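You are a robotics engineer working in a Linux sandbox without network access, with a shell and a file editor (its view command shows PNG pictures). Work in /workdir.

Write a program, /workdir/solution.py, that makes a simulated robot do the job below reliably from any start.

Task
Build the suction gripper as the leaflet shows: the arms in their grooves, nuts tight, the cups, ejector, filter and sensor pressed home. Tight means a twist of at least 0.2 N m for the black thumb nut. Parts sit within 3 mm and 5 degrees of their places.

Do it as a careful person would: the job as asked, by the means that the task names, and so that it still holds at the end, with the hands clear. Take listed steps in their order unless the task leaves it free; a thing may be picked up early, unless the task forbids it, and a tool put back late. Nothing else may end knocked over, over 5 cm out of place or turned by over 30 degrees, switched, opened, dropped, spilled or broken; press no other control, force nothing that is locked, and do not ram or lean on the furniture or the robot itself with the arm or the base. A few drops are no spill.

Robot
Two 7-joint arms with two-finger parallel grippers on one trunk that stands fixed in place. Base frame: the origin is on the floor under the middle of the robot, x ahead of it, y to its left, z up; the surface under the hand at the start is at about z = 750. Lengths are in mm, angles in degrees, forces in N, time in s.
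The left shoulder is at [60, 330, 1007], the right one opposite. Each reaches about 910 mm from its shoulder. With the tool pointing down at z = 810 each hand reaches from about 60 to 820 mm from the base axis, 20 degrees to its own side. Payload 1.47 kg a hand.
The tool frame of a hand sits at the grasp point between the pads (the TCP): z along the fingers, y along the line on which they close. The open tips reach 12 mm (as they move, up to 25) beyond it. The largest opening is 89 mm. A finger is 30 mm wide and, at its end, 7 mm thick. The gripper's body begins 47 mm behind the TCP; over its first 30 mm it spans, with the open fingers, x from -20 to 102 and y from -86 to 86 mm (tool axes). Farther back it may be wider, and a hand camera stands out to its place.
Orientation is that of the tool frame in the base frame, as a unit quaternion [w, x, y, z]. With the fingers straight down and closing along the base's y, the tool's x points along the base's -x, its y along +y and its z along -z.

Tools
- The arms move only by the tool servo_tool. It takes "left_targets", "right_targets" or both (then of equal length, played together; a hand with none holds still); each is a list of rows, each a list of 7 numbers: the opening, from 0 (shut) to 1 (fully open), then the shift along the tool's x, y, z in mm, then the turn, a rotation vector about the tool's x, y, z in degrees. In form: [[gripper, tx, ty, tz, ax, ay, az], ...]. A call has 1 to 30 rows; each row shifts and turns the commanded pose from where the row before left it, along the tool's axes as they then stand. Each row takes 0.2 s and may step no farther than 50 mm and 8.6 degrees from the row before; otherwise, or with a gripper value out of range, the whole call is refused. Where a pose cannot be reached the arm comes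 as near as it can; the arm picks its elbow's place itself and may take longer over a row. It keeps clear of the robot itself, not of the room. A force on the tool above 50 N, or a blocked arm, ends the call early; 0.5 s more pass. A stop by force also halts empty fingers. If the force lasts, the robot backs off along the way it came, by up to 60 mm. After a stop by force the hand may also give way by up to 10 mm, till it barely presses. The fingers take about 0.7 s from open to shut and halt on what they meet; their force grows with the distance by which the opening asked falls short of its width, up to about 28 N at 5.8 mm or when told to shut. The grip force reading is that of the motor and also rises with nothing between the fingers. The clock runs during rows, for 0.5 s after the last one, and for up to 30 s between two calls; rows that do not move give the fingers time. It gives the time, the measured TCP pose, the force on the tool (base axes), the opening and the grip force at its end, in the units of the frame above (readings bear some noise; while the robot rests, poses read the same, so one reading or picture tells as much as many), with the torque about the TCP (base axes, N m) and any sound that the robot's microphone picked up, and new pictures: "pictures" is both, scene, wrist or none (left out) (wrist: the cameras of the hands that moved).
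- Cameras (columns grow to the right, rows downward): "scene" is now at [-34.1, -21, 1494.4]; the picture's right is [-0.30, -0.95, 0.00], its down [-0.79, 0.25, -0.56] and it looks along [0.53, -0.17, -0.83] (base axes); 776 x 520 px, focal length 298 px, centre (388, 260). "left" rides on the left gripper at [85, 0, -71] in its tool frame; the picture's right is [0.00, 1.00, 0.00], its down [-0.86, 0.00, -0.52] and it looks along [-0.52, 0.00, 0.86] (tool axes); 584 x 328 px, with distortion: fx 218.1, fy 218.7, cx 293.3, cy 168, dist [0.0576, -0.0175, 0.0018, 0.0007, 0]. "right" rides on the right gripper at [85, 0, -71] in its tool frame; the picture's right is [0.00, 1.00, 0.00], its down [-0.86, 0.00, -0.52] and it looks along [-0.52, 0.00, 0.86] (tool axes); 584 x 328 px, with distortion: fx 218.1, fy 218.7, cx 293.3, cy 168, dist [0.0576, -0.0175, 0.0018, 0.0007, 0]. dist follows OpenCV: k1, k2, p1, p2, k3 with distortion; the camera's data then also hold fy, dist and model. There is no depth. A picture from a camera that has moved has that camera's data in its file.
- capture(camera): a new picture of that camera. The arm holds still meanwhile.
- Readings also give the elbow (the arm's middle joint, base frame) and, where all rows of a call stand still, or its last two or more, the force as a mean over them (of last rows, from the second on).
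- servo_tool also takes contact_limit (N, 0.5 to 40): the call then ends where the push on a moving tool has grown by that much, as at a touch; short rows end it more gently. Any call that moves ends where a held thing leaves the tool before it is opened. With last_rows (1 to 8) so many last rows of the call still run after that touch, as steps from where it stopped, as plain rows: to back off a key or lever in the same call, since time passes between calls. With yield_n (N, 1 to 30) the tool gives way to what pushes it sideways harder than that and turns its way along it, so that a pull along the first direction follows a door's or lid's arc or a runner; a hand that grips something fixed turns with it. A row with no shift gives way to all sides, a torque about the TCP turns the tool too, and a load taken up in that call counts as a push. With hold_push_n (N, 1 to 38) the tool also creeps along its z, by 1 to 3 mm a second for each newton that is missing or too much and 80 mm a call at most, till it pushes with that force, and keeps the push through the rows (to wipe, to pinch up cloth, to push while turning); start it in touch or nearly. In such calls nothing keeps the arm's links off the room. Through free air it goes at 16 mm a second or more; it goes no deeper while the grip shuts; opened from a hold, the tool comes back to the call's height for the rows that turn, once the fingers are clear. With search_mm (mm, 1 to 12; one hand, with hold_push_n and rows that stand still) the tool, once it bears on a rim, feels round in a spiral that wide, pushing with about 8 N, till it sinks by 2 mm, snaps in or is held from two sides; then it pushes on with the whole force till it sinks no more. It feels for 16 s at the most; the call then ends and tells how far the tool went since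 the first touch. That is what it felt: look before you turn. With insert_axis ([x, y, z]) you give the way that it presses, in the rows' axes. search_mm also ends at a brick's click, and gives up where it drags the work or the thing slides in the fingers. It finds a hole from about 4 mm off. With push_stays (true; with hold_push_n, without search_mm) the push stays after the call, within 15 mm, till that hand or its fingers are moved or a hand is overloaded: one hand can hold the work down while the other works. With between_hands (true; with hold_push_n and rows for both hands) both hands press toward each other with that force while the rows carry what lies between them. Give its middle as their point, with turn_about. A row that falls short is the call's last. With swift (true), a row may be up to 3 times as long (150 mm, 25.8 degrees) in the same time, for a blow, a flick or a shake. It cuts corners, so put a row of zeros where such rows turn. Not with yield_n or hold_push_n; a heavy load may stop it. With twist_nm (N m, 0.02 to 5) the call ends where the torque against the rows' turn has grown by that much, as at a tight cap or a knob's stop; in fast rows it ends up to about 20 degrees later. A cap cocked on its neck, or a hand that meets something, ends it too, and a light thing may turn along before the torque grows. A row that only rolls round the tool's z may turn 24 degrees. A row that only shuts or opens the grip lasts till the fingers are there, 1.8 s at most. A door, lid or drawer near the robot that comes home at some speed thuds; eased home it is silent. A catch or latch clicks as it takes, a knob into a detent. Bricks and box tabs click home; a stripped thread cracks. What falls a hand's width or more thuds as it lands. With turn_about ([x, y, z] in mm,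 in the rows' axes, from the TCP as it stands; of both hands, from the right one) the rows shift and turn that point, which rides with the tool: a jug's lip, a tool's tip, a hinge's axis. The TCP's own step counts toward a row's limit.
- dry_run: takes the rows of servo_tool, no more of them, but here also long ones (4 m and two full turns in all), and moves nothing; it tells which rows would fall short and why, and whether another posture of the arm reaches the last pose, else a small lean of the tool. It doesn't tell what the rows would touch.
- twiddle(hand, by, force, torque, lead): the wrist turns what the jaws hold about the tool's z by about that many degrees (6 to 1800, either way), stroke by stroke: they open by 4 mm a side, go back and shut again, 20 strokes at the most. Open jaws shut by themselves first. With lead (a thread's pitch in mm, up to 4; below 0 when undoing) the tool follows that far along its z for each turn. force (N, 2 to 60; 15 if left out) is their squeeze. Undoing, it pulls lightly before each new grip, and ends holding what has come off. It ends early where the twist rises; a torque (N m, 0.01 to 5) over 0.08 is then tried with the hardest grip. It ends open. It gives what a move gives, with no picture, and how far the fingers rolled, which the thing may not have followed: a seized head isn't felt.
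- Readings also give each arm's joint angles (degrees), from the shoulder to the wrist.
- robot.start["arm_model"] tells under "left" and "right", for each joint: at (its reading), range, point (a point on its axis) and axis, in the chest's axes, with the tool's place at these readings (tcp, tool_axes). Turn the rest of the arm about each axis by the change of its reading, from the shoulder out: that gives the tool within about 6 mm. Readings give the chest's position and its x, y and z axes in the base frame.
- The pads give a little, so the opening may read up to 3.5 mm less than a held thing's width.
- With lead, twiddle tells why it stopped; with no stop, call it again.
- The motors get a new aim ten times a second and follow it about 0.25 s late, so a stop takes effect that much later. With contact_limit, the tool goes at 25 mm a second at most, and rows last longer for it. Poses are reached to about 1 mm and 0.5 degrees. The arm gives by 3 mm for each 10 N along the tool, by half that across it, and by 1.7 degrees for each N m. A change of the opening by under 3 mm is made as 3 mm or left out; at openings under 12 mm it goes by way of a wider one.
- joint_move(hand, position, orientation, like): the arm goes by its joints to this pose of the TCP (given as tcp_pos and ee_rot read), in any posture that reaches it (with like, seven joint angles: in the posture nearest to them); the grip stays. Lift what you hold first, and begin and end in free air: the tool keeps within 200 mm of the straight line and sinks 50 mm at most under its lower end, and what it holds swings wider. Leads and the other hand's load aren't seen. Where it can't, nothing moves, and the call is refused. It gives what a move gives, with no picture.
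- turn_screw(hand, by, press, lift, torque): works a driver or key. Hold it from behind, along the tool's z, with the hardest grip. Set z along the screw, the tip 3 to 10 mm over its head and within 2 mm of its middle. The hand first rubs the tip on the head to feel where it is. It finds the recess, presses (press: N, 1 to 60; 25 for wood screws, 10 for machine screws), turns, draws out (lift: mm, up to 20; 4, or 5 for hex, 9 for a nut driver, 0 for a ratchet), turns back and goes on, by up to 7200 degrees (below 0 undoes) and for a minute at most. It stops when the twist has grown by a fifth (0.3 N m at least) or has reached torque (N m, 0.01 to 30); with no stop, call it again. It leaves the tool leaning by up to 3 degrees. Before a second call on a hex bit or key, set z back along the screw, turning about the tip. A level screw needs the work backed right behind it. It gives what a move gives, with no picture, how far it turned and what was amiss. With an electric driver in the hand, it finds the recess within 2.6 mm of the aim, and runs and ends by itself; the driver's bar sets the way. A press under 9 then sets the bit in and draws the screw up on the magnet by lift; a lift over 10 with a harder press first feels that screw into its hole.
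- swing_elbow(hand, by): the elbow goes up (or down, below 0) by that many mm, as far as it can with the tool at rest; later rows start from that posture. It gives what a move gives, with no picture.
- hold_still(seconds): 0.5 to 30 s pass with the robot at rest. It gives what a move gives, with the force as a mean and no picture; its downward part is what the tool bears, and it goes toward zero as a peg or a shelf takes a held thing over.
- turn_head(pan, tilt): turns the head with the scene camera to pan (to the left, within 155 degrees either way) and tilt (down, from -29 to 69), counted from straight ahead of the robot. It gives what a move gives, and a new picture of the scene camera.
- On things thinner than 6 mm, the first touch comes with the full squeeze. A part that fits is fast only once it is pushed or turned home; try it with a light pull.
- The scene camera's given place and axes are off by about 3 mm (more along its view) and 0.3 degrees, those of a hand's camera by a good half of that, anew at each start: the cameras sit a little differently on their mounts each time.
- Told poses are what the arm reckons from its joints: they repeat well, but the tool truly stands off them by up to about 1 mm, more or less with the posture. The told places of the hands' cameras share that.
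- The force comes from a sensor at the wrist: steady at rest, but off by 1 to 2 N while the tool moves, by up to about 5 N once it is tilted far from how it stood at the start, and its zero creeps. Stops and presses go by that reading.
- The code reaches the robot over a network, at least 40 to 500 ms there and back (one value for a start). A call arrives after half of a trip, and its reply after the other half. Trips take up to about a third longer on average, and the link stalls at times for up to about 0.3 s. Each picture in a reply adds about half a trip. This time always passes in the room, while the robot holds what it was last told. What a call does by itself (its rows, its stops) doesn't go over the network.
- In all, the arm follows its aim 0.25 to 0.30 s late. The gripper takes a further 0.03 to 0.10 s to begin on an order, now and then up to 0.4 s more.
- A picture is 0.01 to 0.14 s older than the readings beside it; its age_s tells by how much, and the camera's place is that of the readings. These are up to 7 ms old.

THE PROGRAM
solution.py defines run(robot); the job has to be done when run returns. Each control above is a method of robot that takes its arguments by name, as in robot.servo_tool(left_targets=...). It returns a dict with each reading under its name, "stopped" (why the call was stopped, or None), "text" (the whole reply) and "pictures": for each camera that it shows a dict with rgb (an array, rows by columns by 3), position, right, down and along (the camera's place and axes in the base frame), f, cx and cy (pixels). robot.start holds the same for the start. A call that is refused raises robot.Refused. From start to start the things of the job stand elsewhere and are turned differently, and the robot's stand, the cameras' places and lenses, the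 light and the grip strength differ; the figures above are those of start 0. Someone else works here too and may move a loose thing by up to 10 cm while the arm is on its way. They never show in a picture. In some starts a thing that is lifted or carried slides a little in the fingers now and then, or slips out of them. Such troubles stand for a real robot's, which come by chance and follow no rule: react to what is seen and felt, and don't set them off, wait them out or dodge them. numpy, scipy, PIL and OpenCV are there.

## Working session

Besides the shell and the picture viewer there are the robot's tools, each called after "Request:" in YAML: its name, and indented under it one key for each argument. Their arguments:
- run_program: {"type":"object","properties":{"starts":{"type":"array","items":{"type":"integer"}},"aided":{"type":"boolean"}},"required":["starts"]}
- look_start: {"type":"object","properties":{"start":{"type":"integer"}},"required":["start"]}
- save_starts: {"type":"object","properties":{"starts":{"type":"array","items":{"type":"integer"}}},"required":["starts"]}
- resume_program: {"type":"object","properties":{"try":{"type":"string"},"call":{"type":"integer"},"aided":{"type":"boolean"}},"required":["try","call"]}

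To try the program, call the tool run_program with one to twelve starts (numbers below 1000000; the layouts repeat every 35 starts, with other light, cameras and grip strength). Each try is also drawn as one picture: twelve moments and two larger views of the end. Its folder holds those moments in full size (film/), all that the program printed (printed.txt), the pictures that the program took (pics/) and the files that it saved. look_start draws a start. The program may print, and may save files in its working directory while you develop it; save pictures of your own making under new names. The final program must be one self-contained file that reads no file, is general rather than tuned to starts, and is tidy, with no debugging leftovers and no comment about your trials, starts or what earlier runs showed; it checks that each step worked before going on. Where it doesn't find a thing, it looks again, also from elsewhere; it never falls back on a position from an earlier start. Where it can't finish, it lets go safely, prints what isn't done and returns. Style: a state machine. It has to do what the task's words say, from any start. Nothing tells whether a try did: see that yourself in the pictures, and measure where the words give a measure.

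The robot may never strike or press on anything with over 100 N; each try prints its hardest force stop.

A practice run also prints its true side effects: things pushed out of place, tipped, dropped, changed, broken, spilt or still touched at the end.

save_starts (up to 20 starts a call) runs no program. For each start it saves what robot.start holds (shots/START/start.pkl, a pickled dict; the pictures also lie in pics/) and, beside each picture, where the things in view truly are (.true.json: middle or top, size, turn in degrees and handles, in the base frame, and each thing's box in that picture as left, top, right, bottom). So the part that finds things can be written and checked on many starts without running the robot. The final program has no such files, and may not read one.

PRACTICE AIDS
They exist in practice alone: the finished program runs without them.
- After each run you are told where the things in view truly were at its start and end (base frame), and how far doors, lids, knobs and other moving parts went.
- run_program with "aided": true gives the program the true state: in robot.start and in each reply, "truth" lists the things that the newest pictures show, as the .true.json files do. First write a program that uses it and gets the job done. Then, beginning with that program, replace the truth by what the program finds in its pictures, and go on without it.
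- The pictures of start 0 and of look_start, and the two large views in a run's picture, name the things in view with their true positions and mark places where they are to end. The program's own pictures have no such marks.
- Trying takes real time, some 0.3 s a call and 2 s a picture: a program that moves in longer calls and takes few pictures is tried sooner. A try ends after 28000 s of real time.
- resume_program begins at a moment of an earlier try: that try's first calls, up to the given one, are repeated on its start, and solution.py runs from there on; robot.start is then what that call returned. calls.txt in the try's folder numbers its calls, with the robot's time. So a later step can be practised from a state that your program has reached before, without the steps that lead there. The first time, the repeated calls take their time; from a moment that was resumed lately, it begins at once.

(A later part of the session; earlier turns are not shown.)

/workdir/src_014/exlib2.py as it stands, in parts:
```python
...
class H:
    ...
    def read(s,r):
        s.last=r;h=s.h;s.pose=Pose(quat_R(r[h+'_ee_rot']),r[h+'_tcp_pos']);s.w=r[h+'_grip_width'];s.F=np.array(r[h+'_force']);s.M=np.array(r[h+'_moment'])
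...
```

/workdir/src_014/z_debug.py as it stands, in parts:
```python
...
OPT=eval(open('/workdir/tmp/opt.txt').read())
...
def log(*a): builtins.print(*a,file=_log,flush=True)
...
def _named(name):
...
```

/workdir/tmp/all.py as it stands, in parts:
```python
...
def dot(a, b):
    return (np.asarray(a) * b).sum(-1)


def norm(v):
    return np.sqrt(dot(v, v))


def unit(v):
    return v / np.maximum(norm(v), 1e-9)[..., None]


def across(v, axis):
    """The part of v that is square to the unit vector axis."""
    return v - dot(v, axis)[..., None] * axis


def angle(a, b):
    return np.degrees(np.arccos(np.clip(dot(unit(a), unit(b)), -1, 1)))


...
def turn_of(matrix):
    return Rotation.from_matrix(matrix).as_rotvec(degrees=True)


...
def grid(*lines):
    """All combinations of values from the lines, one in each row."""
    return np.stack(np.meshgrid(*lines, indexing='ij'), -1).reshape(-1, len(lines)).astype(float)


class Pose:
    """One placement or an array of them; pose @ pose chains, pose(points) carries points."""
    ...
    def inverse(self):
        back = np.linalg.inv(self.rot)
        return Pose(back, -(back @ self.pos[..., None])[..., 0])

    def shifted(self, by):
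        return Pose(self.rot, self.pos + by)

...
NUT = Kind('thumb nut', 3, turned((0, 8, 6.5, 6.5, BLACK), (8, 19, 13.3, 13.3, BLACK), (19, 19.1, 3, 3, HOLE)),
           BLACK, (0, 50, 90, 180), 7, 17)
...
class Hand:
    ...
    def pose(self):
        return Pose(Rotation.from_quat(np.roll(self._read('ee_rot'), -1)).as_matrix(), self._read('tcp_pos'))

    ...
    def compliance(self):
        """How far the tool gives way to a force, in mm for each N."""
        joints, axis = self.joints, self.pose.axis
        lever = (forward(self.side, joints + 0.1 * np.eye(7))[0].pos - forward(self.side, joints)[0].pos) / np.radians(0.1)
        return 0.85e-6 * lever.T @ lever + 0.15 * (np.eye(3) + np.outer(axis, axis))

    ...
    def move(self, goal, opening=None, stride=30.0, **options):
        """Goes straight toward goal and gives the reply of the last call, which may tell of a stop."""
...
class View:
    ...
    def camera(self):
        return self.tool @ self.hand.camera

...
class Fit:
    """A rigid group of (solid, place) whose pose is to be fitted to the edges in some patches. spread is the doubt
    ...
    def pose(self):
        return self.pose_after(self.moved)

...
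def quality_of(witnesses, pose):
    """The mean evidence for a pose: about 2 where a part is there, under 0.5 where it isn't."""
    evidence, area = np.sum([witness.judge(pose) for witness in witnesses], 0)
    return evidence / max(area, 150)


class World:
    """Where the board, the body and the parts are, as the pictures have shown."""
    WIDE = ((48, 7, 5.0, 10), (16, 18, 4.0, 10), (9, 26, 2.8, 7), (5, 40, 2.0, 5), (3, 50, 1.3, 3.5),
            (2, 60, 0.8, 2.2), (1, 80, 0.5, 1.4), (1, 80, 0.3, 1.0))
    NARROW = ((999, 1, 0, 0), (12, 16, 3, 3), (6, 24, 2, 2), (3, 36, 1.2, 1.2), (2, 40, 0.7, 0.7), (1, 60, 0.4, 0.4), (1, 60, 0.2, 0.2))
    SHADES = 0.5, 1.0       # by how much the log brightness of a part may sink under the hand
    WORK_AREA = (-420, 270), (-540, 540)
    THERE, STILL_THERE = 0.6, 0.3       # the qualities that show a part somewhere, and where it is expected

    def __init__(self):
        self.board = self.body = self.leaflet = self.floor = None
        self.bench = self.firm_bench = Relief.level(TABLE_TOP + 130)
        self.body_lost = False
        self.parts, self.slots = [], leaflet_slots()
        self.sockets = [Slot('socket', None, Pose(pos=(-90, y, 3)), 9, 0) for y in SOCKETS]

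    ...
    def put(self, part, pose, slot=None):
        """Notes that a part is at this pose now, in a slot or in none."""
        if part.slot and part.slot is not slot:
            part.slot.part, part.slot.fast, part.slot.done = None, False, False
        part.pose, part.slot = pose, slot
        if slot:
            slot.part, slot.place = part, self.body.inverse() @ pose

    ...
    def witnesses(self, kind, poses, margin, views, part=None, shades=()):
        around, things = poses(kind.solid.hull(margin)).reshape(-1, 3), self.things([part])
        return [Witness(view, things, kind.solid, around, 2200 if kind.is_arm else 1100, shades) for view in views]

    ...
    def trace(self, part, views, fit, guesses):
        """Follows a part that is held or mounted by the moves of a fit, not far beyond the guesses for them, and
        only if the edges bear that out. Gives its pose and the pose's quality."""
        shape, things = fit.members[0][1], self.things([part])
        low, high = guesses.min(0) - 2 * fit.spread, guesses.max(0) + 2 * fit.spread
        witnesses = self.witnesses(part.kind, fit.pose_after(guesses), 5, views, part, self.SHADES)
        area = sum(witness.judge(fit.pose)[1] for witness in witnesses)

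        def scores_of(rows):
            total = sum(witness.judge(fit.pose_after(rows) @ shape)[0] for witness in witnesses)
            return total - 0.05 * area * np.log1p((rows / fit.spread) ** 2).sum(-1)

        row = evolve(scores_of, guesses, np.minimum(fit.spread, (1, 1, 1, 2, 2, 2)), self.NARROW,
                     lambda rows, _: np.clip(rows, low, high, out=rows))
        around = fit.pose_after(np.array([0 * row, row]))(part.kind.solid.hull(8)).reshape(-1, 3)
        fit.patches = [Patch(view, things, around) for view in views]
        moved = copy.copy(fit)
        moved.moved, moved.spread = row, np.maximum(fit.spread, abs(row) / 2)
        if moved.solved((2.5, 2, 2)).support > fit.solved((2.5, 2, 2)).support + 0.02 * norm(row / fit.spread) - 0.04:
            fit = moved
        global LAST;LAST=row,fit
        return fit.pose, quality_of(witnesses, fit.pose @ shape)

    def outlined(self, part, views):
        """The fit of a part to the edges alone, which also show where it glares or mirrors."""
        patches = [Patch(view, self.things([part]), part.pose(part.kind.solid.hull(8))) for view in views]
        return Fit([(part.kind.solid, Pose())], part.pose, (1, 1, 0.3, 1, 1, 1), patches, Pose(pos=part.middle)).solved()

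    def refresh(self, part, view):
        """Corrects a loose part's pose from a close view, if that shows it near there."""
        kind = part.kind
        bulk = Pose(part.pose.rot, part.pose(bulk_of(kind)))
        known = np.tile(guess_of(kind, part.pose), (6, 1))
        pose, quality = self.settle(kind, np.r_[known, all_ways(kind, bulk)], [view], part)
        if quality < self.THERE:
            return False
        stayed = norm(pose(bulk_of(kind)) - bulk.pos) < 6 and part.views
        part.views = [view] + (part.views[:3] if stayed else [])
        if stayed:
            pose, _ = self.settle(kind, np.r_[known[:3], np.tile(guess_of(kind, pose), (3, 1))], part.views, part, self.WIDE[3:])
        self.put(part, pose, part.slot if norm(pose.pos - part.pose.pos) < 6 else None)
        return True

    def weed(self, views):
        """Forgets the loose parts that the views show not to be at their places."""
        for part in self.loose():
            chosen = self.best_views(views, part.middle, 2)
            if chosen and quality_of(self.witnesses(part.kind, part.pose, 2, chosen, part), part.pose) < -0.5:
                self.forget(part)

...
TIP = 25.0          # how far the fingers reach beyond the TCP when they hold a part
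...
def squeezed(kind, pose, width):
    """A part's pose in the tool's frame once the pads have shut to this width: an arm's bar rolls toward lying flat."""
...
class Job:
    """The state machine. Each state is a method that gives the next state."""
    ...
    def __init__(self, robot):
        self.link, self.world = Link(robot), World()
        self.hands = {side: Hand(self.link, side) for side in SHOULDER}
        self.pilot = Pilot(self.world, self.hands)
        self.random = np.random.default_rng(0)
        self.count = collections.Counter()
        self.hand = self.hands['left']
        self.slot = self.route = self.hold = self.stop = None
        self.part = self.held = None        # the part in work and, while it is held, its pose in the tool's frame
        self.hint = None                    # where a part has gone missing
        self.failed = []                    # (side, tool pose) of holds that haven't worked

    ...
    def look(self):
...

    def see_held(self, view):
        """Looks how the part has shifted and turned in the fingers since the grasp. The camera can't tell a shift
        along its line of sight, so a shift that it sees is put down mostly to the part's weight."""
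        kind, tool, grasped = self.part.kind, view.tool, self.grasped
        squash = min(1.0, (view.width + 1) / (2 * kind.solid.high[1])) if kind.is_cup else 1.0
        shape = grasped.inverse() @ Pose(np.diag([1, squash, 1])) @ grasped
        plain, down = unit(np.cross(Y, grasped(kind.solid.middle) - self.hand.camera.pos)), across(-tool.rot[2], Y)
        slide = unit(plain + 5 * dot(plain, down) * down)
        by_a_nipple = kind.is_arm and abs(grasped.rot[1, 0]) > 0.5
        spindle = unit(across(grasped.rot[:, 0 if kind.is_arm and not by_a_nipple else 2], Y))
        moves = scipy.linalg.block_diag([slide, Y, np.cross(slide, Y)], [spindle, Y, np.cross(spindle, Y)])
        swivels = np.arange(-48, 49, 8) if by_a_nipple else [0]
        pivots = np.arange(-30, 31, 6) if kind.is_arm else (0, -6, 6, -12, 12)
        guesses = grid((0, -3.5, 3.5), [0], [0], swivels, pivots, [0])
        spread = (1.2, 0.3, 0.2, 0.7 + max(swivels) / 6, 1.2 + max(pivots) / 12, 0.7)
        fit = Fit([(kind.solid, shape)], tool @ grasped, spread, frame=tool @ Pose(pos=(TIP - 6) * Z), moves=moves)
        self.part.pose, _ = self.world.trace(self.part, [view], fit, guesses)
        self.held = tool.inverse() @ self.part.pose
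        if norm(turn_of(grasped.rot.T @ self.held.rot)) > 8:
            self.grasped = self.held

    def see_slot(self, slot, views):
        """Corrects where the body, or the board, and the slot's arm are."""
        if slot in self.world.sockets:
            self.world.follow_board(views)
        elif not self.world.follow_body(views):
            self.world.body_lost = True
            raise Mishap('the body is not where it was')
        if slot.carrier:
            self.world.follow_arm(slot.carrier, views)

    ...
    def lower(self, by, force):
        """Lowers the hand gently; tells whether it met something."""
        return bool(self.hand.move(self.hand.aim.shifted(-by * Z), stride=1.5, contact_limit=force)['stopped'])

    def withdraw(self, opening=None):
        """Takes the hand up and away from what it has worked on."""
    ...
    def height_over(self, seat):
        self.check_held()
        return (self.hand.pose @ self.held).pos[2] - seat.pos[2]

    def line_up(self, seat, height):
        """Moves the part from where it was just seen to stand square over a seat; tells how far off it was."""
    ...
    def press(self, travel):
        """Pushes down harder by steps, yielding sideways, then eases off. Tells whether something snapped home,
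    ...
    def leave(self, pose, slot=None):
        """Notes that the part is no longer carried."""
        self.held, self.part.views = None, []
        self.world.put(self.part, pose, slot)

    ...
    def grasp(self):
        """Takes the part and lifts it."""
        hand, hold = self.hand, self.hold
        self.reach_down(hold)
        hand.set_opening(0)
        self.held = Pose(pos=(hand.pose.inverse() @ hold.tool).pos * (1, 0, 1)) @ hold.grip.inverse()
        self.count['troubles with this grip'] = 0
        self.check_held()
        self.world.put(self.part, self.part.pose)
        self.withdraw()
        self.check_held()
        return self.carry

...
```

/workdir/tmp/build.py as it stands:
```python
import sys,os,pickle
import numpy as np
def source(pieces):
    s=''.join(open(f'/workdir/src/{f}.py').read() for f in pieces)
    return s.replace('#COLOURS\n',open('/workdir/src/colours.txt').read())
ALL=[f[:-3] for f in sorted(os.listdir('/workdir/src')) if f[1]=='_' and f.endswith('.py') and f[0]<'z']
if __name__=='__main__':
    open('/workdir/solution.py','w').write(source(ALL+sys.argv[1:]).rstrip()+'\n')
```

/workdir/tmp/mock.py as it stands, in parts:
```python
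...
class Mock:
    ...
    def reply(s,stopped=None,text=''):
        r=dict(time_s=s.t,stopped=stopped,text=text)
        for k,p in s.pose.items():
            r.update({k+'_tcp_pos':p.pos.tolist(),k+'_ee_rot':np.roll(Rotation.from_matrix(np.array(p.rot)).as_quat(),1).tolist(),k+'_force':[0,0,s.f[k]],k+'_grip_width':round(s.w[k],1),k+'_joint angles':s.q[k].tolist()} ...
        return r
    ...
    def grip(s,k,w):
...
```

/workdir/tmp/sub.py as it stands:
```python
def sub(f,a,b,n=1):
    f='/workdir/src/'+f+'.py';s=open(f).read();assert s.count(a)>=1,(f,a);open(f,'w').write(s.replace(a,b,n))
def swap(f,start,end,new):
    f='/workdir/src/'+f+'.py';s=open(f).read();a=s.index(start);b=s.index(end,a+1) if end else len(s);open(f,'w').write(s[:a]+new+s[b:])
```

```bash
cd /workdir; python - <<'E'
exec(open('/workdir/tmp/sub.py').read())
swap('g_job','    def see_held(','    def see_slot(','''    def see_held(self, view):
        """Looks how the part has shifted and turned in the fingers since the grasp. The camera can't tell a shift
        along its line of sight, so a shift that it sees is put down mostly to the part's weight."""
        kind, tool = self.part.kind, view.tool
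        if kind.is_arm and abs(self.grasped.rot[1, 0]) > 0.5:
            return      # held by a nipple, the arm swivels freely, and it comes level as it is set down
        grasped = squeezed(kind, self.grasped, view.width)
        squash = min(1.0, (view.width + 1) / (2 * kind.solid.high[1])) if kind.is_cup else 1.0
        shape = grasped.inverse() @ Pose(np.diag([1, squash, 1])) @ grasped
        plain, down = unit(np.cross(Y, grasped(kind.solid.middle) - self.hand.camera.pos)), across(-tool.rot[2], Y)
        slide = unit(plain + 5 * dot(plain, down) * down)
        moves = scipy.linalg.block_diag([slide, Y, np.cross(slide, Y)], np.eye(3))
        pivots = np.arange(-30, 31, 6) if kind.is_arm else np.arange(-12, 13, 6)
        fit = Fit([(kind.solid, shape)], tool @ grasped, (1.2, 0.3, 0.2, 0.7, pivots[-1] / 8, 0.7),
                  frame=tool @ Pose(pos=(TIP - 6) * Z), moves=moves)
        self.part.pose, _ = self.world.trace(self.part, [view], fit, grid((0, -3.5, 3.5), [0], [0], [0], pivots, [0]))
        self.held = tool.inverse() @ self.part.pose
        if norm(turn_of(grasped.rot.T @ self.held.rot)) > 8:
            self.grasped = self.held

''')
sub('g_job','''        self.held = Pose(pos=(hand.pose.inverse() @ hold.tool).pos * (1, 0, 1)) @ hold.grip.inverse()
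''','''        self.held = self.grasped = Pose(pos=(hand.pose.inverse() @ hold.tool).pos * (1, 0, 1)) @ hold.grip.inverse()
''')
sub('g_job','''        self.hint = None  ''','''        self.grasped = None                 # that pose as the grasp has left it
        self.hint = None  ''')
sub('e_world','        global LAST;LAST=row,fit\n','')
sub('e_world','''        if quality < self.THERE:
            return False
        stayed''','''        if quality < self.THERE:
            fit = self.outlined(part, [view])
            if fit.support > self.OUTLINED:
                self.put(part, fit.pose, part.slot)
            return fit.support > self.OUTLINED
        stayed''')
sub('e_world','''    THERE, STILL_THERE = 0.6, 0.3 ''','''    OUTLINED = 0.45                     # the share of its edges that shows a part to be there
    THERE, STILL_THERE = 0.6, 0.3 ''')
sub('e_world','''            if chosen and quality_of(self.witnesses(part.kind, part.pose, 2, chosen, part), part.pose) < -0.5:
''','''            if (chosen and quality_of(self.witnesses(part.kind, part.pose, 2, chosen, part), part.pose) < -0.5
                    and self.outlined(part, chosen).support < self.OUTLINED):
''')
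E
cat > src/z_exp.py <<'E'

# ======== experiment: own rubbing search
def _mount(self):
    slot,kind,hand=self.stop.slot,self.part.kind,self.hand
    rng=self.random
    for trial in range(OPT['trials'] if slot is self.slot else 2):
        for number,height in enumerate((12,4,4) if trial==0 else (4,)):
            view=self.look();self.see_slot(slot,[view]);self.see_held(view);self.line_up(self.world.seat(slot),slot.entry+height)
        seat=self.world.seat(slot)
        jaw=unit(across(hand.pose.rot[:,1],Z));along=np.cross(Z,jaw);B=np.array([along,jaw,Z])
        off=(trial>0)*rng.uniform(-1,1,2)*(2.5,1.2)
        hand.move(hand.aim.shifted(off[0]*along+off[1]*jaw));zero=hand.force
        def where(): return B@((hand.pose@self.held).pos-seat.pos)
        def F(): return B@(hand.force-zero)
        t0=self.link.reply['time_s']
        self.lower(self.height_over(seat)-slot.slack+1.5,2.5)
        start=hand.pose.pos;msg='touch %s F%s'%(where(),F());push=OPT['push'][trial%len(OPT['push'])]
        n=0
        if self.height_over(seat)>slot.entry-2:
            base=Pose(hand.aim.rot,hand.aim.pos+hand.compliance@(hand.force-zero-push*Z))
            hand.move(base,stride=1);msg+=' pre %s F%s'%(where(),F())
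            path=[(4,0)]+[(s*4*(-1)**k,b) for k,b in enumerate((0,.6,-.6,1.2,-1.2,1.8,-1.8,2.4,-2.4)) for s in (1,-1)][1:]
            for n,(a,b) in enumerate(path,1):
                if start[2]-hand.pose.pos[2]>1.2: break
                r=hand.move(base.shifted(a*along+b*jaw),stride=OPT['stride'],contact_limit=OPT['limit'])
                log('   RUB',a,b,where(),F(),bool(r['stopped']))
                if r['stopped']: msg+=' S%d'%n
            msg+=' | n%d %s F%s'%(n,where(),F())
            for _ in range(2): hand.move(hand.aim.shifted(hand.compliance@(hand.force-zero-4*Z)),stride=1)
            msg+=' eased %s F%s'%(where(),F())
        hand.move(hand.aim.shifted(hand.compliance@(hand.force-zero)),stride=1)
        self.lower(max(self.height_over(seat)-slot.slack+1.5,1),3)
        hand.move(hand.aim.shifted(hand.compliance@(hand.force-zero)),stride=1)
        msg+=' | end %s F%s'%(where(),F());mid=hand.aim;w=[]
        for s in 1,-1:
            hand.move(mid.shifted(2*s*jaw),stride=1);w.append((where()[1],F()[1]))
        hand.move(mid,stride=1)
        log('EXP',kind.name,slot.name,'lean %.0f'%angle(hand.pose.axis,-Z),'push',push,'off',off,msg,'wig',np.ravel(w),'T%.0f'%(self.link.reply['time_s']-t0))
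        inside=self.height_over(seat)<slot.entry-2.5 and w[1][1]-w[0][1]>3
        if inside and trial>=(OPT['trials'] if slot is self.slot else 2)-1: break
        hand.move(hand.aim.shifted((slot.entry+4-self.height_over(seat))*Z),stride=2)
    if not inside: return self.carry
    snapped=slot is self.slot and kind is not NUT and self.press(slot.slack+6)[0]
    log('EXP snapped',snapped)
    self.leave(seat.shifted((not snapped)*slot.slack*Z),slot);slot.fast=snapped
    self.withdraw(self.hold.opening);slot.done=slot is self.slot
    return self.choose
Job.mount=_mount;_named('mount')
_init=Job.__init__
def _init2(self,robot):
    _init(self,robot)
    for i,s in enumerate(self.world.slots): s.done=i not in OPT['only']
Job.__init__=_init2;Job.inspect=lambda self:self.finish
def will_be_shadowed(world,part): return False
E
echo "dict(only=[3,12,13,14],trials=5,push=[4,6],stride=0.7,limit=4.5)" > tmp/opt.txt; python tmp/build.py z_debug z_exp; sed -n 1,12p tmp/mock.py | cut -c1-200; grep -n "build\|opt" tmp/mock.py | cut -c1-200
```

```text
# crude kinematic stand-in for the robot, to catch coding errors: python tmp/mock.py layout [seed] [slip chance]
import sys,os
ARGS=sys.argv[1:];_n=__name__;__name__='x';exec(open('/workdir/tmp/plan.py').read().replace("'tmp/off.py'","'/workdir/tmp/off.py'"));__name__=_n
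d='/workdir/runs/mock_%s'%ARGS[0];os.makedirs(d,exist_ok=True);os.chdir(d)
exec(open('/workdir/src/z_debug.py').read().replace("eval(open('/workdir/tmp/opt.txt').read())","{}"))
class Mock:
    class Refused(Exception): pass
    def __init__(s,layout,seed,slip):
        s.rng=np.random.default_rng(seed);s.W=world_of(layout,s.rng);s.slip=slip;s.t=0;s.snapped=set()
        s.aim={'left':Pose(DOWN,(446,125,1028)),'right':Pose(DOWN,(418,-199,1084))};s.pose=dict(s.aim)
        s.q={k:best_posture(k,p[None])[0][0] for k,p in s.aim.items()};s.w={k:88.8 for k in s.aim};s.held={k:None for k in s.aim};s.f={k:0 for k in s.aim}
        s.start=s.reply()
5:exec(open('/workdir/src/z_debug.py').read().replace("eval(open('/workdir/tmp/opt.txt').read())","{}"))
```

```bash
cd /workdir; sed -e "s#^class Mock:#OPT=eval(open('/workdir/tmp/opt.txt').read());exec(open('/workdir/src/z_exp.py').read())\nclass Mock:#" tmp/mock.py > tmp/mock_exp.py; timeout 400 python tmp/mock_exp.py 26 | tail -5; grep -h "EXP\|Trace\|Error" runs/mock_26/log.txt | cut -c1-200 | head -8
```

```text
EXP thumb nut left nut lean 15 push 4 off [ 0. -0.] touch [-0. -0.  5.] F[0.  0.  1.7] | end [ 0.6 -0.3  5.3] F[0. 0. 0.] wig [ 1.7  0.  -2.3  0. ] T5
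EXP thumb nut left nut lean 15 push 6 off [ 0.5 -0.4] touch [ 0.5 -0.4  5.1] F[0.  0.  1.9] | end [ 1.2 -0.7  5.5] F[0. 0. 0.] wig [ 1.3  0.  -2.7  0. ] T5
EXP thumb nut left nut lean 15 push 4 off [-0.5  0.9] touch [-0.5  0.9  5.1] F[0.  0.  1.9] | end [0.2 0.7 5.5] F[0. 0. 0.] wig [ 2.7  0.  -1.3  0. ] T5
EXP thumb nut left nut lean 15 push 6 off [-1.4  0.3] touch [-1.4  0.3  5.1] F[0.  0.  1.9] | end [-0.7  0.   5.5] F[0. 0. 0.] wig [ 2.  0. -2.  0.] T5
EXP thumb nut left nut lean 15 push 4 off [-2.1  0.8] touch [-2.1  0.8  5.1] F[0.  0.  1.9] | end [-1.4  0.5  5.5] F[0. 0. 0.] wig [ 2.5  0.  -1.5  0. ] T5
EXP thumb nut left nut lean 15 push 4 off [ 0. -0.] touch [-0.  -0.   5.1] F[0.  0.  1.8] | end [ 0.7 -0.3  5.4] F[0. 0. 0.] wig [ 1.7  0.  -2.3  0. ] T5
EXP thumb nut left nut lean 15 push 6 off [ 1.9 -1.1] touch [ 1.9 -1.1  5.1] F[0.  0.  1.9] | end [ 4.8 -2.2 15.6] F[0. 0. 0.] wig [-0.2  0.  -4.2  0. ] T7
EXP thumb nut left nut lean 15 push 4 off [-0.8 -0.8] touch [-0.8 -0.8  5.2] F[0.  0.  1.9] | end [-0.1 -1.1  5.5] F[0. 0. 0.] wig [ 0.9  0.  -3.1  0. ] T5
```

```bash
cd /workdir; sed -i 's/    if not inside: return self.carry/    if not inside: self.slot.done=True;return self.lay_down/' src/z_exp.py; python tmp/build.py z_debug z_exp
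```

```text
(no output)
```

Request:
run_program:
  starts: [26,22,43,58,34,20]
  aided: true

```text
start 26: the program ran to its end; ended at 3064 s after 1737 calls; force stops 0; side effects: none; picture: runs/015_start26/film.png
truly, at the start (base frame, mm): long silver arm middle [655.0, 250.0, 788.0], turned -90.0 degrees; short black arm middle [655.0, 188.0, 788.0], turned -90.0 degrees; long silver arm middle [655.0, 126.0, 788.0], turned -90.0 degrees; black thumb nut middle [478.0, 112.0, 767.0], turned 50.0 degrees; blue bellows cup middle [664.0, -291.0, 774.0], turned -50.0 degrees; blue bellows cup middle [790.0, -13.0, 766.0], turned 91.0 degrees; black thumb nut middle [505.0, 235.0, 767.0], turned 141.0 degrees; orange flat cup middle [584.0, -310.0, 770.0], turned -1.0 degrees; orange flat cup middle [773.0, -460.0, 762.0], turned -49.0 degrees; black thumb nut middle [493.0, 42.0, 767.0], turned 8.0 degrees; blue bellows cup middle [696.0, -424.0, 774.0], turned 142.0 degrees; blue bellows cup middle [634.0, -405.0, 774.0], turned -33.0 degrees; red ejector middle [656.0, -239.0, 767.0], turned 158.0 degrees; white filter middle [521.0, -121.0, 769.0], turned 4.0 degrees; green vacuum sensor middle [441.0, -225.0, 762.0], turned 12.0 degrees; white antistatic t-shirt middle [598.0, -571.0, 793.0], its own corners (two of the hem, then the upper outer ends) [[473.0, -577.0, 759.0], [618.0, -554.0, 752.0], [501.0, -676.0, 753.0], [516.0, -508.0, 751.0]], the middle of its top edge [725.0, -599.0, 763.0], 13% lying open
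truly, at the end (base frame, mm): long silver arm middle [655.0, 250.0, 788.0], turned -90.0 degrees; short black arm middle [655.0, 188.0, 788.0], turned -90.0 degrees; long silver arm middle [655.0, 126.0, 788.0], turned -90.0 degrees; black thumb nut middle [478.0, 112.0, 767.0], turned 50.0 degrees; blue bellows cup middle [664.0, -291.0, 774.0], turned -50.0 degrees; blue bellows cup middle [790.0, -13.0, 766.0], turned 91.0 degrees; black thumb nut middle [640.0, 42.0, 854.0], turned 164.0 degrees; orange flat cup middle [794.0, -339.0, 762.0], turned -159.0 degrees; orange flat cup middle [773.0, -460.0, 762.0], turned -49.0 degrees; black thumb nut middle [493.0, 42.0, 767.0], turned 8.0 degrees; blue bellows cup middle [696.0, -424.0, 774.0], turned 142.0 degrees; blue bellows cup middle [634.0, -405.0, 774.0], turned -33.0 degrees; red ejector middle [401.0, -26.0, 773.0], turned -74.0 degrees; white filter middle [521.0, -119.0, 769.0], turned 93.0 degrees; green vacuum sensor middle [441.0, -226.0, 762.0], turned -77.0 degrees; white antistatic t-shirt middle [598.0, -571.0, 793.0], its own corners (two of the hem, then the upper outer ends) [[473.0, -577.0, 759.0], [618.0, -554.0, 752.0], [501.0, -676.0, 753.0], [516.0, -508.0, 751.0]], the middle of its top edge [725.0, -599.0, 763.0], 13% lying open
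the left arm was stopped on its way: stopped (left hand): the held thing left the tool; the commanded pose is now the measured one.
Not done: ejector, filter, sensor.

start 22: the program ran to its end; ended at 2489 s after 1546 calls; force stops 0; side effects: none; picture: runs/015_start22/film.png
truly, at the start (base frame, mm): long silver arm middle [655.0, 150.0, 788.0], turned -90.0 degrees; short black arm middle [655.0, 88.0, 788.0], turned -90.0 degrees; long silver arm middle [655.0, 26.0, 788.0], turned -90.0 degrees; black thumb nut middle [485.0, -159.0, 767.0], turned -7.0 degrees; blue bellows cup middle [798.0, -313.0, 766.0], turned 98.0 degrees; blue bellows cup middle [760.0, -234.0, 774.0], turned -10.0 degrees; black thumb nut middle [528.0, 47.0, 767.0], turned -179.0 degrees; orange flat cup middle [759.0, -558.0, 762.0], turned 73.0 degrees; orange flat cup middle [632.0, -519.0, 770.0], turned 170.0 degrees; black thumb nut middle [380.0, -122.0, 759.0], turned -164.0 degrees; blue bellows cup middle [690.0, -482.0, 774.0], turned -106.0 degrees; blue bellows cup middle [599.0, -445.0, 774.0], turned 66.0 degrees; red ejector middle [548.0, -177.0, 767.0], turned -1.0 degrees; white filter middle [538.0, -534.0, 769.0], turned -66.0 degrees; green vacuum sensor middle [486.0, -375.0, 770.0], turned 179.0 degrees; white antistatic t-shirt middle [598.0, -671.0, 793.0], its own corners (two of the hem, then the upper outer ends) [[473.0, -677.0, 759.0], [618.0, -654.0, 752.0], [501.0, -776.0, 753.0], [516.0, -608.0, 751.0]], the middle of its top edge [725.0, -699.0, 763.0], 13% lying open
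truly, at the end (base frame, mm): long silver arm middle [655.0, 150.0, 788.0], turned -90.0 degrees; short black arm middle [655.0, 88.0, 788.0], turned -90.0 degrees; long silver arm middle [655.0, 26.0, 788.0], turned -90.0 degrees; black thumb nut middle [485.0, -159.0, 767.0], turned -7.0 degrees; blue bellows cup middle [798.0, -313.0, 766.0], turned 98.0 degrees; blue bellows cup middle [760.0, -234.0, 774.0], turned -10.0 degrees; black thumb nut middle [639.0, -58.0, 854.0], turned -173.0 degrees; orange flat cup middle [759.0, -558.0, 762.0], turned 73.0 degrees; orange flat cup middle [632.0, -519.0, 770.0], turned 170.0 degrees; black thumb nut middle [380.0, -122.0, 759.0], turned -164.0 degrees; blue bellows cup middle [690.0, -482.0, 774.0], turned -106.0 degrees; blue bellows cup middle [599.0, -445.0, 774.0], turned 66.0 degrees; red ejector middle [399.0, 0.0, 773.0], turned -127.0 degrees; white filter middle [445.0, -593.0, 761.0], turned 37.0 degrees; green vacuum sensor middle [486.0, -377.0, 770.0], turned -91.0 degrees; white antistatic t-shirt middle [598.0, -671.0, 793.0], its own corners (two of the hem, then the upper outer ends) [[473.0, -677.0, 759.0], [618.0, -654.0, 752.0], [501.0, -776.0, 753.0], [516.0, -608.0, 751.0]], the middle of its top edge [725.0, -699.0, 763.0], 13% lying open
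Not done: ejector, filter, sensor.

start 43: the program ran to its end; ended at 2791 s after 1545 calls; force stops 0; side effects: none; picture: runs/015_start43/film.png
truly, at the start (base frame, mm): long silver arm middle [655.0, 200.0, 788.0], turned -90.0 degrees; short black arm middle [655.0, 138.0, 788.0], turned -90.0 degrees; long silver arm middle [655.0, 76.0, 788.0], turned -90.0 degrees; black thumb nut middle [537.0, 142.0, 767.0], turned 74.0 degrees; blue bellows cup middle [792.0, -222.0, 766.0], turned 87.0 degrees; blue bellows cup middle [816.0, -130.0, 771.0], turned -38.0 degrees; black thumb nut middle [478.0, -60.0, 767.0], turned -131.0 degrees; orange flat cup middle [740.0, -429.0, 770.0], turned -166.0 degrees; orange flat cup middle [625.0, -362.0, 770.0], turned 120.0 degrees; black thumb nut middle [477.0, 107.0, 767.0], turned 5.0 degrees; blue bellows cup middle [567.0, -395.0, 774.0], turned 10.0 degrees; blue bellows cup middle [646.0, -477.0, 774.0], turned 163.0 degrees; red ejector middle [752.0, -309.0, 767.0], turned 11.0 degrees; white filter middle [499.0, -266.0, 769.0], turned 0.0 degrees; green vacuum sensor middle [493.0, -362.0, 770.0], turned 97.0 degrees; gripper body middle [640.0, -120.0, 805.0], turned -90.0 degrees
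truly, at the end (base frame, mm): long silver arm middle [655.0, 200.0, 788.0], turned -90.0 degrees; short black arm middle [655.0, 138.0, 788.0], turned -90.0 degrees; long silver arm middle [655.0, 76.0, 788.0], turned -90.0 degrees; black thumb nut middle [639.0, -7.0, 854.0], turned 77.0 degrees; blue bellows cup middle [792.0, -222.0, 766.0], turned 87.0 degrees; blue bellows cup middle [816.0, -130.0, 771.0], turned -38.0 degrees; black thumb nut middle [478.0, -60.0, 767.0], turned -131.0 degrees; orange flat cup middle [740.0, -429.0, 770.0], turned -166.0 degrees; orange flat cup middle [625.0, -362.0, 770.0], turned 120.0 degrees; black thumb nut middle [477.0, 107.0, 767.0], turned 5.0 degrees; blue bellows cup middle [567.0, -395.0, 774.0], turned 10.0 degrees; blue bellows cup middle [646.0, -477.0, 774.0], turned 163.0 degrees; red ejector middle [400.0, 14.0, 773.0], turned 142.0 degrees; white filter middle [500.0, -264.0, 769.0], turned 64.0 degrees; green vacuum sensor middle [495.0, -362.0, 770.0], turned 8.0 degrees; white antistatic t-shirt middle [598.0, -621.0, 793.0], its own corners (two of the hem, then the upper outer ends) [[473.0, -627.0, 759.0], [618.0, -604.0, 752.0], [501.0, -726.0, 753.0], [516.0, -558.0, 751.0]], the middle of its top edge [725.0, -649.0, 763.0], 13% lying open
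Not done: ejector, filter, sensor.

start 58: the program ran to its end; ended at 3224 s after 1808 calls; force stops 0; side effects: none; picture: runs/015_start58/film.png
truly, at the start (base frame, mm): long silver arm middle [639.0, 289.0, 780.0], turned -75.0 degrees; short black arm middle [652.0, 205.0, 786.0], turned 111.0 degrees; long silver arm middle [655.0, 126.0, 788.0], turned -90.0 degrees; black thumb nut middle [418.0, 65.0, 759.0], turned 110.0 degrees; blue bellows cup middle [594.0, -294.0, 774.0], turned -104.0 degrees; blue bellows cup middle [792.0, -116.0, 763.0], turned 86.0 degrees; black thumb nut middle [552.0, 179.0, 767.0], turned -163.0 degrees; orange flat cup middle [685.0, -325.0, 770.0], turned -32.0 degrees; orange flat cup middle [790.0, -347.0, 762.0], turned -159.0 degrees; black thumb nut middle [467.0, 172.0, 767.0], turned -105.0 degrees; blue bellows cup middle [826.0, -415.0, 766.0], turned -143.0 degrees; blue bellows cup middle [604.0, -374.0, 774.0], turned 128.0 degrees; red ejector middle [552.0, -33.0, 767.0], turned 120.0 degrees; white filter middle [470.0, -155.0, 769.0], turned 81.0 degrees; green vacuum sensor middle [425.0, -247.0, 762.0], turned -178.0 degrees; gripper body middle [640.0, -70.0, 805.0], turned -90.0 degrees
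truly, at the end (base frame, mm): long silver arm middle [639.0, 289.0, 780.0], turned -75.0 degrees; short black arm middle [652.0, 204.0, 786.0], turned 111.0 degrees; long silver arm middle [655.0, 126.0, 788.0], turned -90.0 degrees; black thumb nut middle [418.0, 65.0, 759.0], turned 110.0 degrees; blue bellows cup middle [594.0, -294.0, 774.0], turned -104.0 degrees; blue bellows cup middle [792.0, -116.0, 763.0], turned 86.0 degrees; black thumb nut middle [638.0, 45.0, 848.0], turned -163.0 degrees; orange flat cup middle [685.0, -325.0, 770.0], turned -32.0 degrees; orange flat cup middle [790.0, -347.0, 762.0], turned -159.0 degrees; black thumb nut middle [467.0, 172.0, 767.0], turned -105.0 degrees; blue bellows cup middle [826.0, -415.0, 766.0], turned -143.0 degrees; blue bellows cup middle [604.0, -374.0, 774.0], turned 128.0 degrees; red ejector middle [400.0, -48.0, 759.0], turned -61.0 degrees; white filter middle [472.0, -156.0, 769.0], turned -7.0 degrees; green vacuum sensor middle [425.0, -247.0, 762.0], turned -178.0 degrees; white antistatic t-shirt middle [598.0, -571.0, 793.0], its own corners (two of the hem, then the upper outer ends) [[473.0, -577.0, 759.0], [618.0, -554.0, 752.0], [501.0, -676.0, 753.0], [516.0, -508.0, 751.0]], the middle of its top edge [725.0, -599.0, 763.0], 13% lying open
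the thumb nut met something over its place.
the right hand was held back.
the right hand was held back.
the right hand was held back.
Not done: ejector, filter, sensor.

start 34: the program ran to its end; ended at 3080 s after 1887 calls; force stops 0; side effects: none; picture: runs/015_start34/film.png
truly, at the start (base frame, mm): long silver arm middle [625.0, 202.0, 788.0], turned 83.0 degrees; short black arm middle [721.0, 94.0, 768.0], turned 129.0 degrees; long silver arm middle [546.0, 77.0, 780.0], turned -2.0 degrees; black thumb nut middle [486.0, -24.0, 767.0], turned 57.0 degrees; blue bellows cup middle [667.0, -304.0, 774.0], turned 151.0 degrees; blue bellows cup middle [790.0, -244.0, 766.0], turned 17.0 degrees; black thumb nut middle [440.0, 73.0, 761.0], turned -110.0 degrees; orange flat cup middle [754.0, -374.0, 770.0], turned 180.0 degrees; orange flat cup middle [584.0, -425.0, 770.0], turned 54.0 degrees; black thumb nut middle [432.0, -251.0, 759.0], turned 1.0 degrees; blue bellows cup middle [699.0, -462.0, 774.0], turned -92.0 degrees; blue bellows cup middle [644.0, -367.0, 774.0], turned -71.0 degrees; red ejector middle [584.0, -330.0, 767.0], turned -64.0 degrees; white filter middle [338.0, -464.0, 761.0], turned 15.0 degrees; green vacuum sensor middle [480.0, -371.0, 770.0], turned 13.0 degrees; white antistatic t-shirt middle [598.0, -621.0, 793.0], its own corners (two of the hem, then the upper outer ends) [[473.0, -627.0, 759.0], [618.0, -604.0, 752.0], [501.0, -726.0, 753.0], [516.0, -558.0, 751.0]], the middle of its top edge [725.0, -649.0, 763.0], 13% lying open
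truly, at the end (base frame, mm): long silver arm middle [625.0, 202.0, 788.0], turned 83.0 degrees; short black arm middle [720.0, 94.0, 768.0], turned 129.0 degrees; long silver arm middle [546.0, 77.0, 780.0], turned -2.0 degrees; black thumb nut middle [486.0, -24.0, 767.0], turned 57.0 degrees; blue bellows cup middle [667.0, -304.0, 774.0], turned 151.0 degrees; blue bellows cup middle [790.0, -244.0, 766.0], turned 17.0 degrees; black thumb nut middle [634.0, -4.0, 848.0], turned 24.0 degrees; orange flat cup middle [754.0, -374.0, 770.0], turned -180.0 degrees; orange flat cup middle [584.0, -425.0, 770.0], turned 54.0 degrees; black thumb nut middle [432.0, -251.0, 759.0], turned 1.0 degrees; blue bellows cup middle [699.0, -462.0, 774.0], turned -93.0 degrees; blue bellows cup middle [644.0, -367.0, 774.0], turned -71.0 degrees; red ejector middle [379.0, 7.0, 773.0], turned 157.0 degrees; white filter middle [338.0, -464.0, 761.0], turned 15.0 degrees; green vacuum sensor middle [480.0, -371.0, 770.0], turned 13.0 degrees; white antistatic t-shirt middle [598.0, -621.0, 793.0], its own corners (two of the hem, then the upper outer ends) [[473.0, -627.0, 759.0], [618.0, -604.0, 752.0], [501.0, -726.0, 753.0], [516.0, -558.0, 751.0]], the middle of its top edge [725.0, -649.0, 763.0], 13% lying open
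the thumb nut met something over its place.
the left hand was held back.
the left hand was held back.
the left hand was held back.
the left arm was stopped on its way: stopped (left hand): the held thing left the tool; the commanded pose is now the measured one.
Not done: ejector, filter, sensor.

start 20: the program ran to its end; ended at 2770 s after 1739 calls; force stops 0; side effects: none; picture: runs/015_start20/film.png
truly, at the start (base frame, mm): long silver arm middle [769.0, 248.0, 780.0], turned -88.0 degrees; short black arm middle [705.0, 138.0, 788.0], turned -90.0 degrees; long silver arm middle [705.0, 76.0, 788.0], turned -90.0 degrees; black thumb nut middle [557.0, -117.0, 767.0], turned -136.0 degrees; blue bellows cup middle [807.0, -229.0, 774.0], turned 67.0 degrees; blue bellows cup middle [746.0, -333.0, 774.0], turned 107.0 degrees; black thumb nut middle [396.0, 32.0, 759.0], turned 71.0 degrees; orange flat cup middle [811.0, -367.0, 770.0], turned -103.0 degrees; orange flat cup middle [666.0, -375.0, 770.0], turned 20.0 degrees; black thumb nut middle [423.0, -132.0, 759.0], turned -20.0 degrees; blue bellows cup middle [787.0, -482.0, 774.0], turned -19.0 degrees; blue bellows cup middle [815.0, -425.0, 774.0], turned 145.0 degrees; red ejector middle [595.0, -186.0, 767.0], turned 76.0 degrees; white filter middle [568.0, -415.0, 769.0], turned -104.0 degrees; green vacuum sensor middle [450.0, -281.0, 762.0], turned 52.0 degrees; white antistatic t-shirt middle [648.0, -621.0, 793.0], its own corners (two of the hem, then the upper outer ends) [[523.0, -627.0, 759.0], [668.0, -604.0, 752.0], [551.0, -726.0, 753.0], [566.0, -558.0, 751.0]], the middle of its top edge [775.0, -649.0, 763.0], 13% lying open
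truly, at the end (base frame, mm): long silver arm middle [769.0, 248.0, 780.0], turned -88.0 degrees; short black arm middle [705.0, 138.0, 788.0], turned -90.0 degrees; long silver arm middle [705.0, 76.0, 788.0], turned -90.0 degrees; black thumb nut middle [351.0, -329.0, 759.0], turned -149.0 degrees; blue bellows cup middle [807.0, -229.0, 774.0], turned 66.0 degrees; blue bellows cup middle [746.0, -333.0, 774.0], turned 107.0 degrees; black thumb nut middle [689.0, -8.0, 854.0], turned 66.0 degrees; orange flat cup middle [811.0, -367.0, 770.0], turned -103.0 degrees; orange flat cup middle [666.0, -375.0, 770.0], turned 20.0 degrees; black thumb nut middle [423.0, -132.0, 759.0], turned -20.0 degrees; blue bellows cup middle [787.0, -482.0, 774.0], turned -19.0 degrees; blue bellows cup middle [815.0, -425.0, 774.0], turned 145.0 degrees; red ejector middle [530.0, -22.0, 767.0], turned 61.0 degrees; white filter middle [566.0, -414.0, 769.0], turned 170.0 degrees; green vacuum sensor middle [450.0, -281.0, 762.0], turned 52.0 degrees
the right arm was stopped on its way: stopped (right hand): the held thing left the tool; the commanded pose is now the measured one.
the right arm was stopped on its way: stopped (right hand): the held thing left the tool; the commanded pose is now the measured one.
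Not done: ejector, filter, sensor.
```

```bash
cd /workdir; for s in 26 22; do grep -h "^EXP" runs/015_start$s/log.txt | sed -e 's/  */ /g; s/\[ /[/g' | cut -c5-290 | head -13; done
```

```text
thumb nut left nut lean 15 push 4 off [0. -0.] touch [-0.4 -0.6 7.1] F[0.1 0.4 0.7] | end [-0.3 -0.4 7.2] F[0.8 -0.4 -1.1] wig [-0.5 -2.1 -0.6 2.2] T11
thumb nut left nut lean 15 push 6 off [0.5 -0.4] touch [0.2 -0.8 7.5] F[0. 0.4 0.7] | end [0.3 -0.8 7.5] F[0.2 -0.7 0.2] wig [-0.8 -2.4 -0.8 2.1] T10
thumb nut left nut lean 15 push 4 off [-0.5 0.9] touch [-0.4 -0.1 13.4] F[0.9 -0.2 0.1] pre [-0.5 0.1 13.5] F[0.8 -1.3 3.5] | n2 [0.9 0.1 9.6] F[-2.3 -1.9 -0.1] eased [0.8 -0.8 7.6] F[-1. 0.3 4.5] | end [0.8 -0.7 7.5] F[0.9 0.5 -1.2] wig [-0. -2.1 -0.9 2.1] T18
thumb nut left nut lean 15 push 6 off [-1.4 0.3] touch [-1.4 -0.5 14.6] F[0.2 -0.2 0.9] pre [-1. -0.4 14.1] F[2.1 -0.5 3.9] | n2 [1. -0.5 9.4] F[-0.6 -1.3 -0.5] eased [0.6 -1. 7.8] F[-1.4 0.4 4.5] | end [0.6 -1. 7.8] F[-0.4 -0.3 0.3] wig [-1. -2.8 -1. 1.7] T18
thumb nut left nut lean 15 push 4 off [-2.1 0.8] touch [-2.7 0.4 14.6] F[0.5 0.3 0.7] pre [-2.5 0.4 14.5] F[-0.1 -0.5 4.2] | n2 [-0.1 0. 10.4] F[-0. -1.7 -0.3] eased [0.2 -0.7 7.4] F[1. 0. 3.9] | end [0.1 -0.7 7.4] F[-1. 1.7 -1.1] wig [-0.7 -1.8 -0.7 1.2] T17
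snapped False
ejector ejector lean 32 push 4 off [0. -0.] touch [0. 0.9 9.9] F[0.4 0.5 0.5] pre [0.1 0.9 8.9] F[0.6 -1.7 3.2] | n2 [0.2 1. 8.7] F[-3.1 -2.3 2.3] eased [0.1 0.8 8.6] F[-0.7 -0.9 3.8] | end [0.4 0.9 9.7] F[-0.4 0.5 0.6] wig [2.6 -0.3 0.8 4.6] T16
ejector ejector lean 32 push 6 off [1.9 -1.1] touch [1.1 -0.5 10. ] F[-0. -0.2 0.6] pre [0.4 0.3 8.5] F[0.5 2. 4.5] | n1 [0.4 0.3 8.5] F[0.5 2. 4.5] eased [0.5 0.3 8.3] F[0.5 1.5 4.6] | end [0.7 0.4 9.6] F[-0.7 2. 1.2] wig [2.1 -0.4 -2.1 0. ] T15
ejector ejector lean 31 push 4 off [-0.8 -0.8] touch [-0.5 -0.5 9.8] F[-0.1 0.8 0.1] pre [-0.3 0.2 8.5] F[0.1 -0.8 3.4] | n2 [-0.3 0.2 8.3] F[-2.8 -1.4 2.9] eased [-0.3 0.2 8.1] F[-0.6 -0.5 3.4] | end [-0.4 0.1 9.3] F[-0.1 -0.1 1. ] wig [1.4 -0.6 -0.7 2. ] T17
ejector ejector lean 32 push 6 off [-0.2 0.7] touch [-0.3 0.7 9.3] F[-0.3 -0.4 1.3] pre [-0.3 0.7 9.2] F[0.2 -0.7 3.9] S1 S2 S3 S6 S7 S8 S10 S11 S12 S14 S15 S16 S17 | n18 [-5.7 -1.3 10.2] F[-0.2 -0.4 0.3] eased [-5.6 -1.5 10.2] F[1. 0.5 5.2] | end [-4.5 -2.2 10.2] F[-0.3 -0.5 0.6] wig 
ejector ejector lean 30 push 4 off [-1.3 -1.1] touch [-2.7 -1.1 10.2] F[-0.2 -0.5 0.8] pre [-1.7 -0. 9. ] F[1.6 2. 3.6] | n1 [-1.7 -0. 9. ] F[1.6 2. 3.6] eased [-1.6 0.2 8.5] F[-0.4 -0.2 3.4] | end [-1.4 0.4 9.4] F[-0.2 -0.1 0.5] wig [2.3 -0.4 -1.8 0.2] T15
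ejector ejector lean 1 push 4 off [-0. -0.] touch [-0.8 -0.1 10.4] F[-0.4 0.3 0.5] pre [-0.6 -0.1 9.6] F[-1.2 0.1 3.7] S1 | n2 [-0.6 -0. 9.2] F[-1.5 0.6 2.1] eased [-0.6 -0.2 8.8] F[-0.3 0.2 4.4] | end [-0.7 0. 10.5] F[0.2 -0.1 0.2] wig [1.5 -1.6 -0.1 3. ] T17
ejector ejector lean 1 push 6 off [-2. 0.2] touch [-1.5 -0.2 10.6] F[2.8 -0.4 0.7] pre [-1.4 -0.3 9.6] F[2.3 -1. 3.5] S1 | n2 [-1.3 -0.4 9.1] F[0.3 0.8 2. ] eased [-1.4 -0.2 8.8] F[0.1 -1.1 4.6] | end [-1.2 -0.1 10.3] F[-0.8 -0.5 0.7] wig [1.5 -1. -0.4 3. ] T17
thumb nut left nut lean 1 push 4 off [0. -0.] touch [0.1 0.4 12.4] F[-0.2 0.1 -0.1] pre [-0.9 0.2 9.2] F[0.1 0.2 0.1] | n1 [-0.9 0.2 9.2] F[0.1 0.2 0.1] eased [-0.3 0.5 5.8] F[0.3 0.4 4.2] | end [-0.3 0.6 5.8] F[0.3 -0. 0.7] wig [0.5 -2.4 0.5 1.8] T13
thumb nut left nut lean 2 push 6 off [0.5 -0.4] touch [-0.3 0.5 6.2] F[-0.1 -0.1 0.5] | end [-0.3 0.5 6.2] F[-0.3 0.1 0.4] wig [0.5 -2.4 0.6 2.3] T10
thumb nut left nut lean 3 push 4 off [-0.5 0.9] touch [-0.7 0.7 5.9] F[2.2 -2. 0.5] | end [-0.7 0.7 5.9] F[-1.4 1.7 1.3] wig [0.6 -1.8 0.6 2.4] T10
thumb nut left nut lean 3 push 6 off [-1.4 0.3] touch [-0.6 0.4 5.9] F[0. 0. 0.5] | end [-0.8 0.4 5.9] F[-1.8 1.2 1.5] wig [0.4 -1. 0.4 2.9] T10
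thumb nut left nut lean 2 push 4 off [-2.1 0.8] touch [-1.3 0.7 10.9] F[1.6 0. -0.4] | end [-0.9 0.6 5.8] F[3.2 -1.3 -1.2] wig [0.6 -3.8 0.5 1.8] T10
snapped False
ejector ejector lean 31 push 4 off [0. -0.] touch [0.6 0. 10.1] F[0.4 0.7 0.4] pre [0.5 0.1 9.4] F[0.9 -1.4 2.8] | n2 [0.6 0.3 9.1] F[-2.1 -1. 3.6] eased [0.5 0.4 9. ] F[0.4 0.1 3.9] | end [0.5 0.3 9.7] F[-0.5 0.8 0.8] wig [1. -0.8 -1.6 2.6] T14
ejector ejector lean 32 push 6 off [1.9 -1.1] touch [2.2 -1.8 11. ] F[-0. -0.2 0.4] pre [1.3 0.2 9.4] F[-0.6 0.7 2.9] | n1 [1.3 0.2 9.4] F[-0.6 0.7 2.9] eased [1.4 0.2 8.9] F[-0.5 0.7 4.1] | end [1.2 -0.1 10.4] F[-0.2 -0.3 0.1] wig [0.9 -0.7 0.1 4.3] T13
ejector ejector lean 32 push 4 off [-0.8 -0.8] touch [-0.5 -1.1 10.8] F[0.3 0.1 0.9] pre [-0.4 -0.5 10.6] F[0. -0.5 3.4] | n2 [1.4 0.2 9.8] F[-2.6 -0.4 1.7] eased [1.3 0.3 8.9] F[-0.4 0.9 3.8] | end [1.4 0.2 9.7] F[0.9 0.9 0.5] wig [1.7 -1.9 0.7 5. ] T14
ejector ejector lean 31 push 6 off [-0.2 0.7] touch [0.9 1. 10.3] F[0.1 0.3 0.3] pre [0.8 1. 9.3] F[0.7 -1. 3.9] | n2 [0.9 0.9 8.9] F[-2.5 -0.5 4.6] eased [0.9 0.9 8.9] F[0.6 -1. 3.5] | end [1. 1. 9.6] F[-0.3 0. 1. ] wig [1.1 -2.3 0.8 5.2] T16
ejector ejector lean 31 push 4 off [-1.3 -1.1] touch [-0.9 -1.4 10.8] F[-0. -0.2 0.8] pre [-1.1 -0.9 10.8] F[0.1 -0.8 3.1] S1 S2 S3 S4 S6 S8 | n9 [-2.5 0. 9.2] F[-1.1 -1.1 1.5] eased [-2.5 -0.1 8.7] F[0.3 -0.2 3.8] | end [-2.5 -0.2 9.8] F[0.4 0.7 0.9] wig [1.7 -1.2 -1.6 0.7] T29
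ejector ejector lean 32 push 4 off [-0. -0.] touch [0.7 -0.3 10.4] F[0.3 -0.4 0.6] pre [0.9 -0.1 9.8] F[1.4 -1.7 2.8] | n2 [1. -0.3 9. ] F[-2.7 0.7 3.3] eased [0.9 -0.3 8.6] F[-0.1 -0.4 3.1] | end [0.8 -0.2 9.9] F[-0.7 0.8 1.2] wig [0.9 -0.5 0.1 6.2] T15
ejector ejector lean 32 push 6 off [-2. 0.2] touch [-0.1 -0.1 10.8] F[0.4 0. 0.5] pre [-0.3 0. 9. ] F[1.3 -0.3 4.6] | n1 [-0.3 0. 9. ] F[1.3 -0.3 4.6] eased [-0.3 0.1 9. ] F[0. -1. 3.7] | end [-0.2 0. 10.2] F[-0.8 0.4 0.7] wig [1. 0.5 -2. 0.8] T12
```

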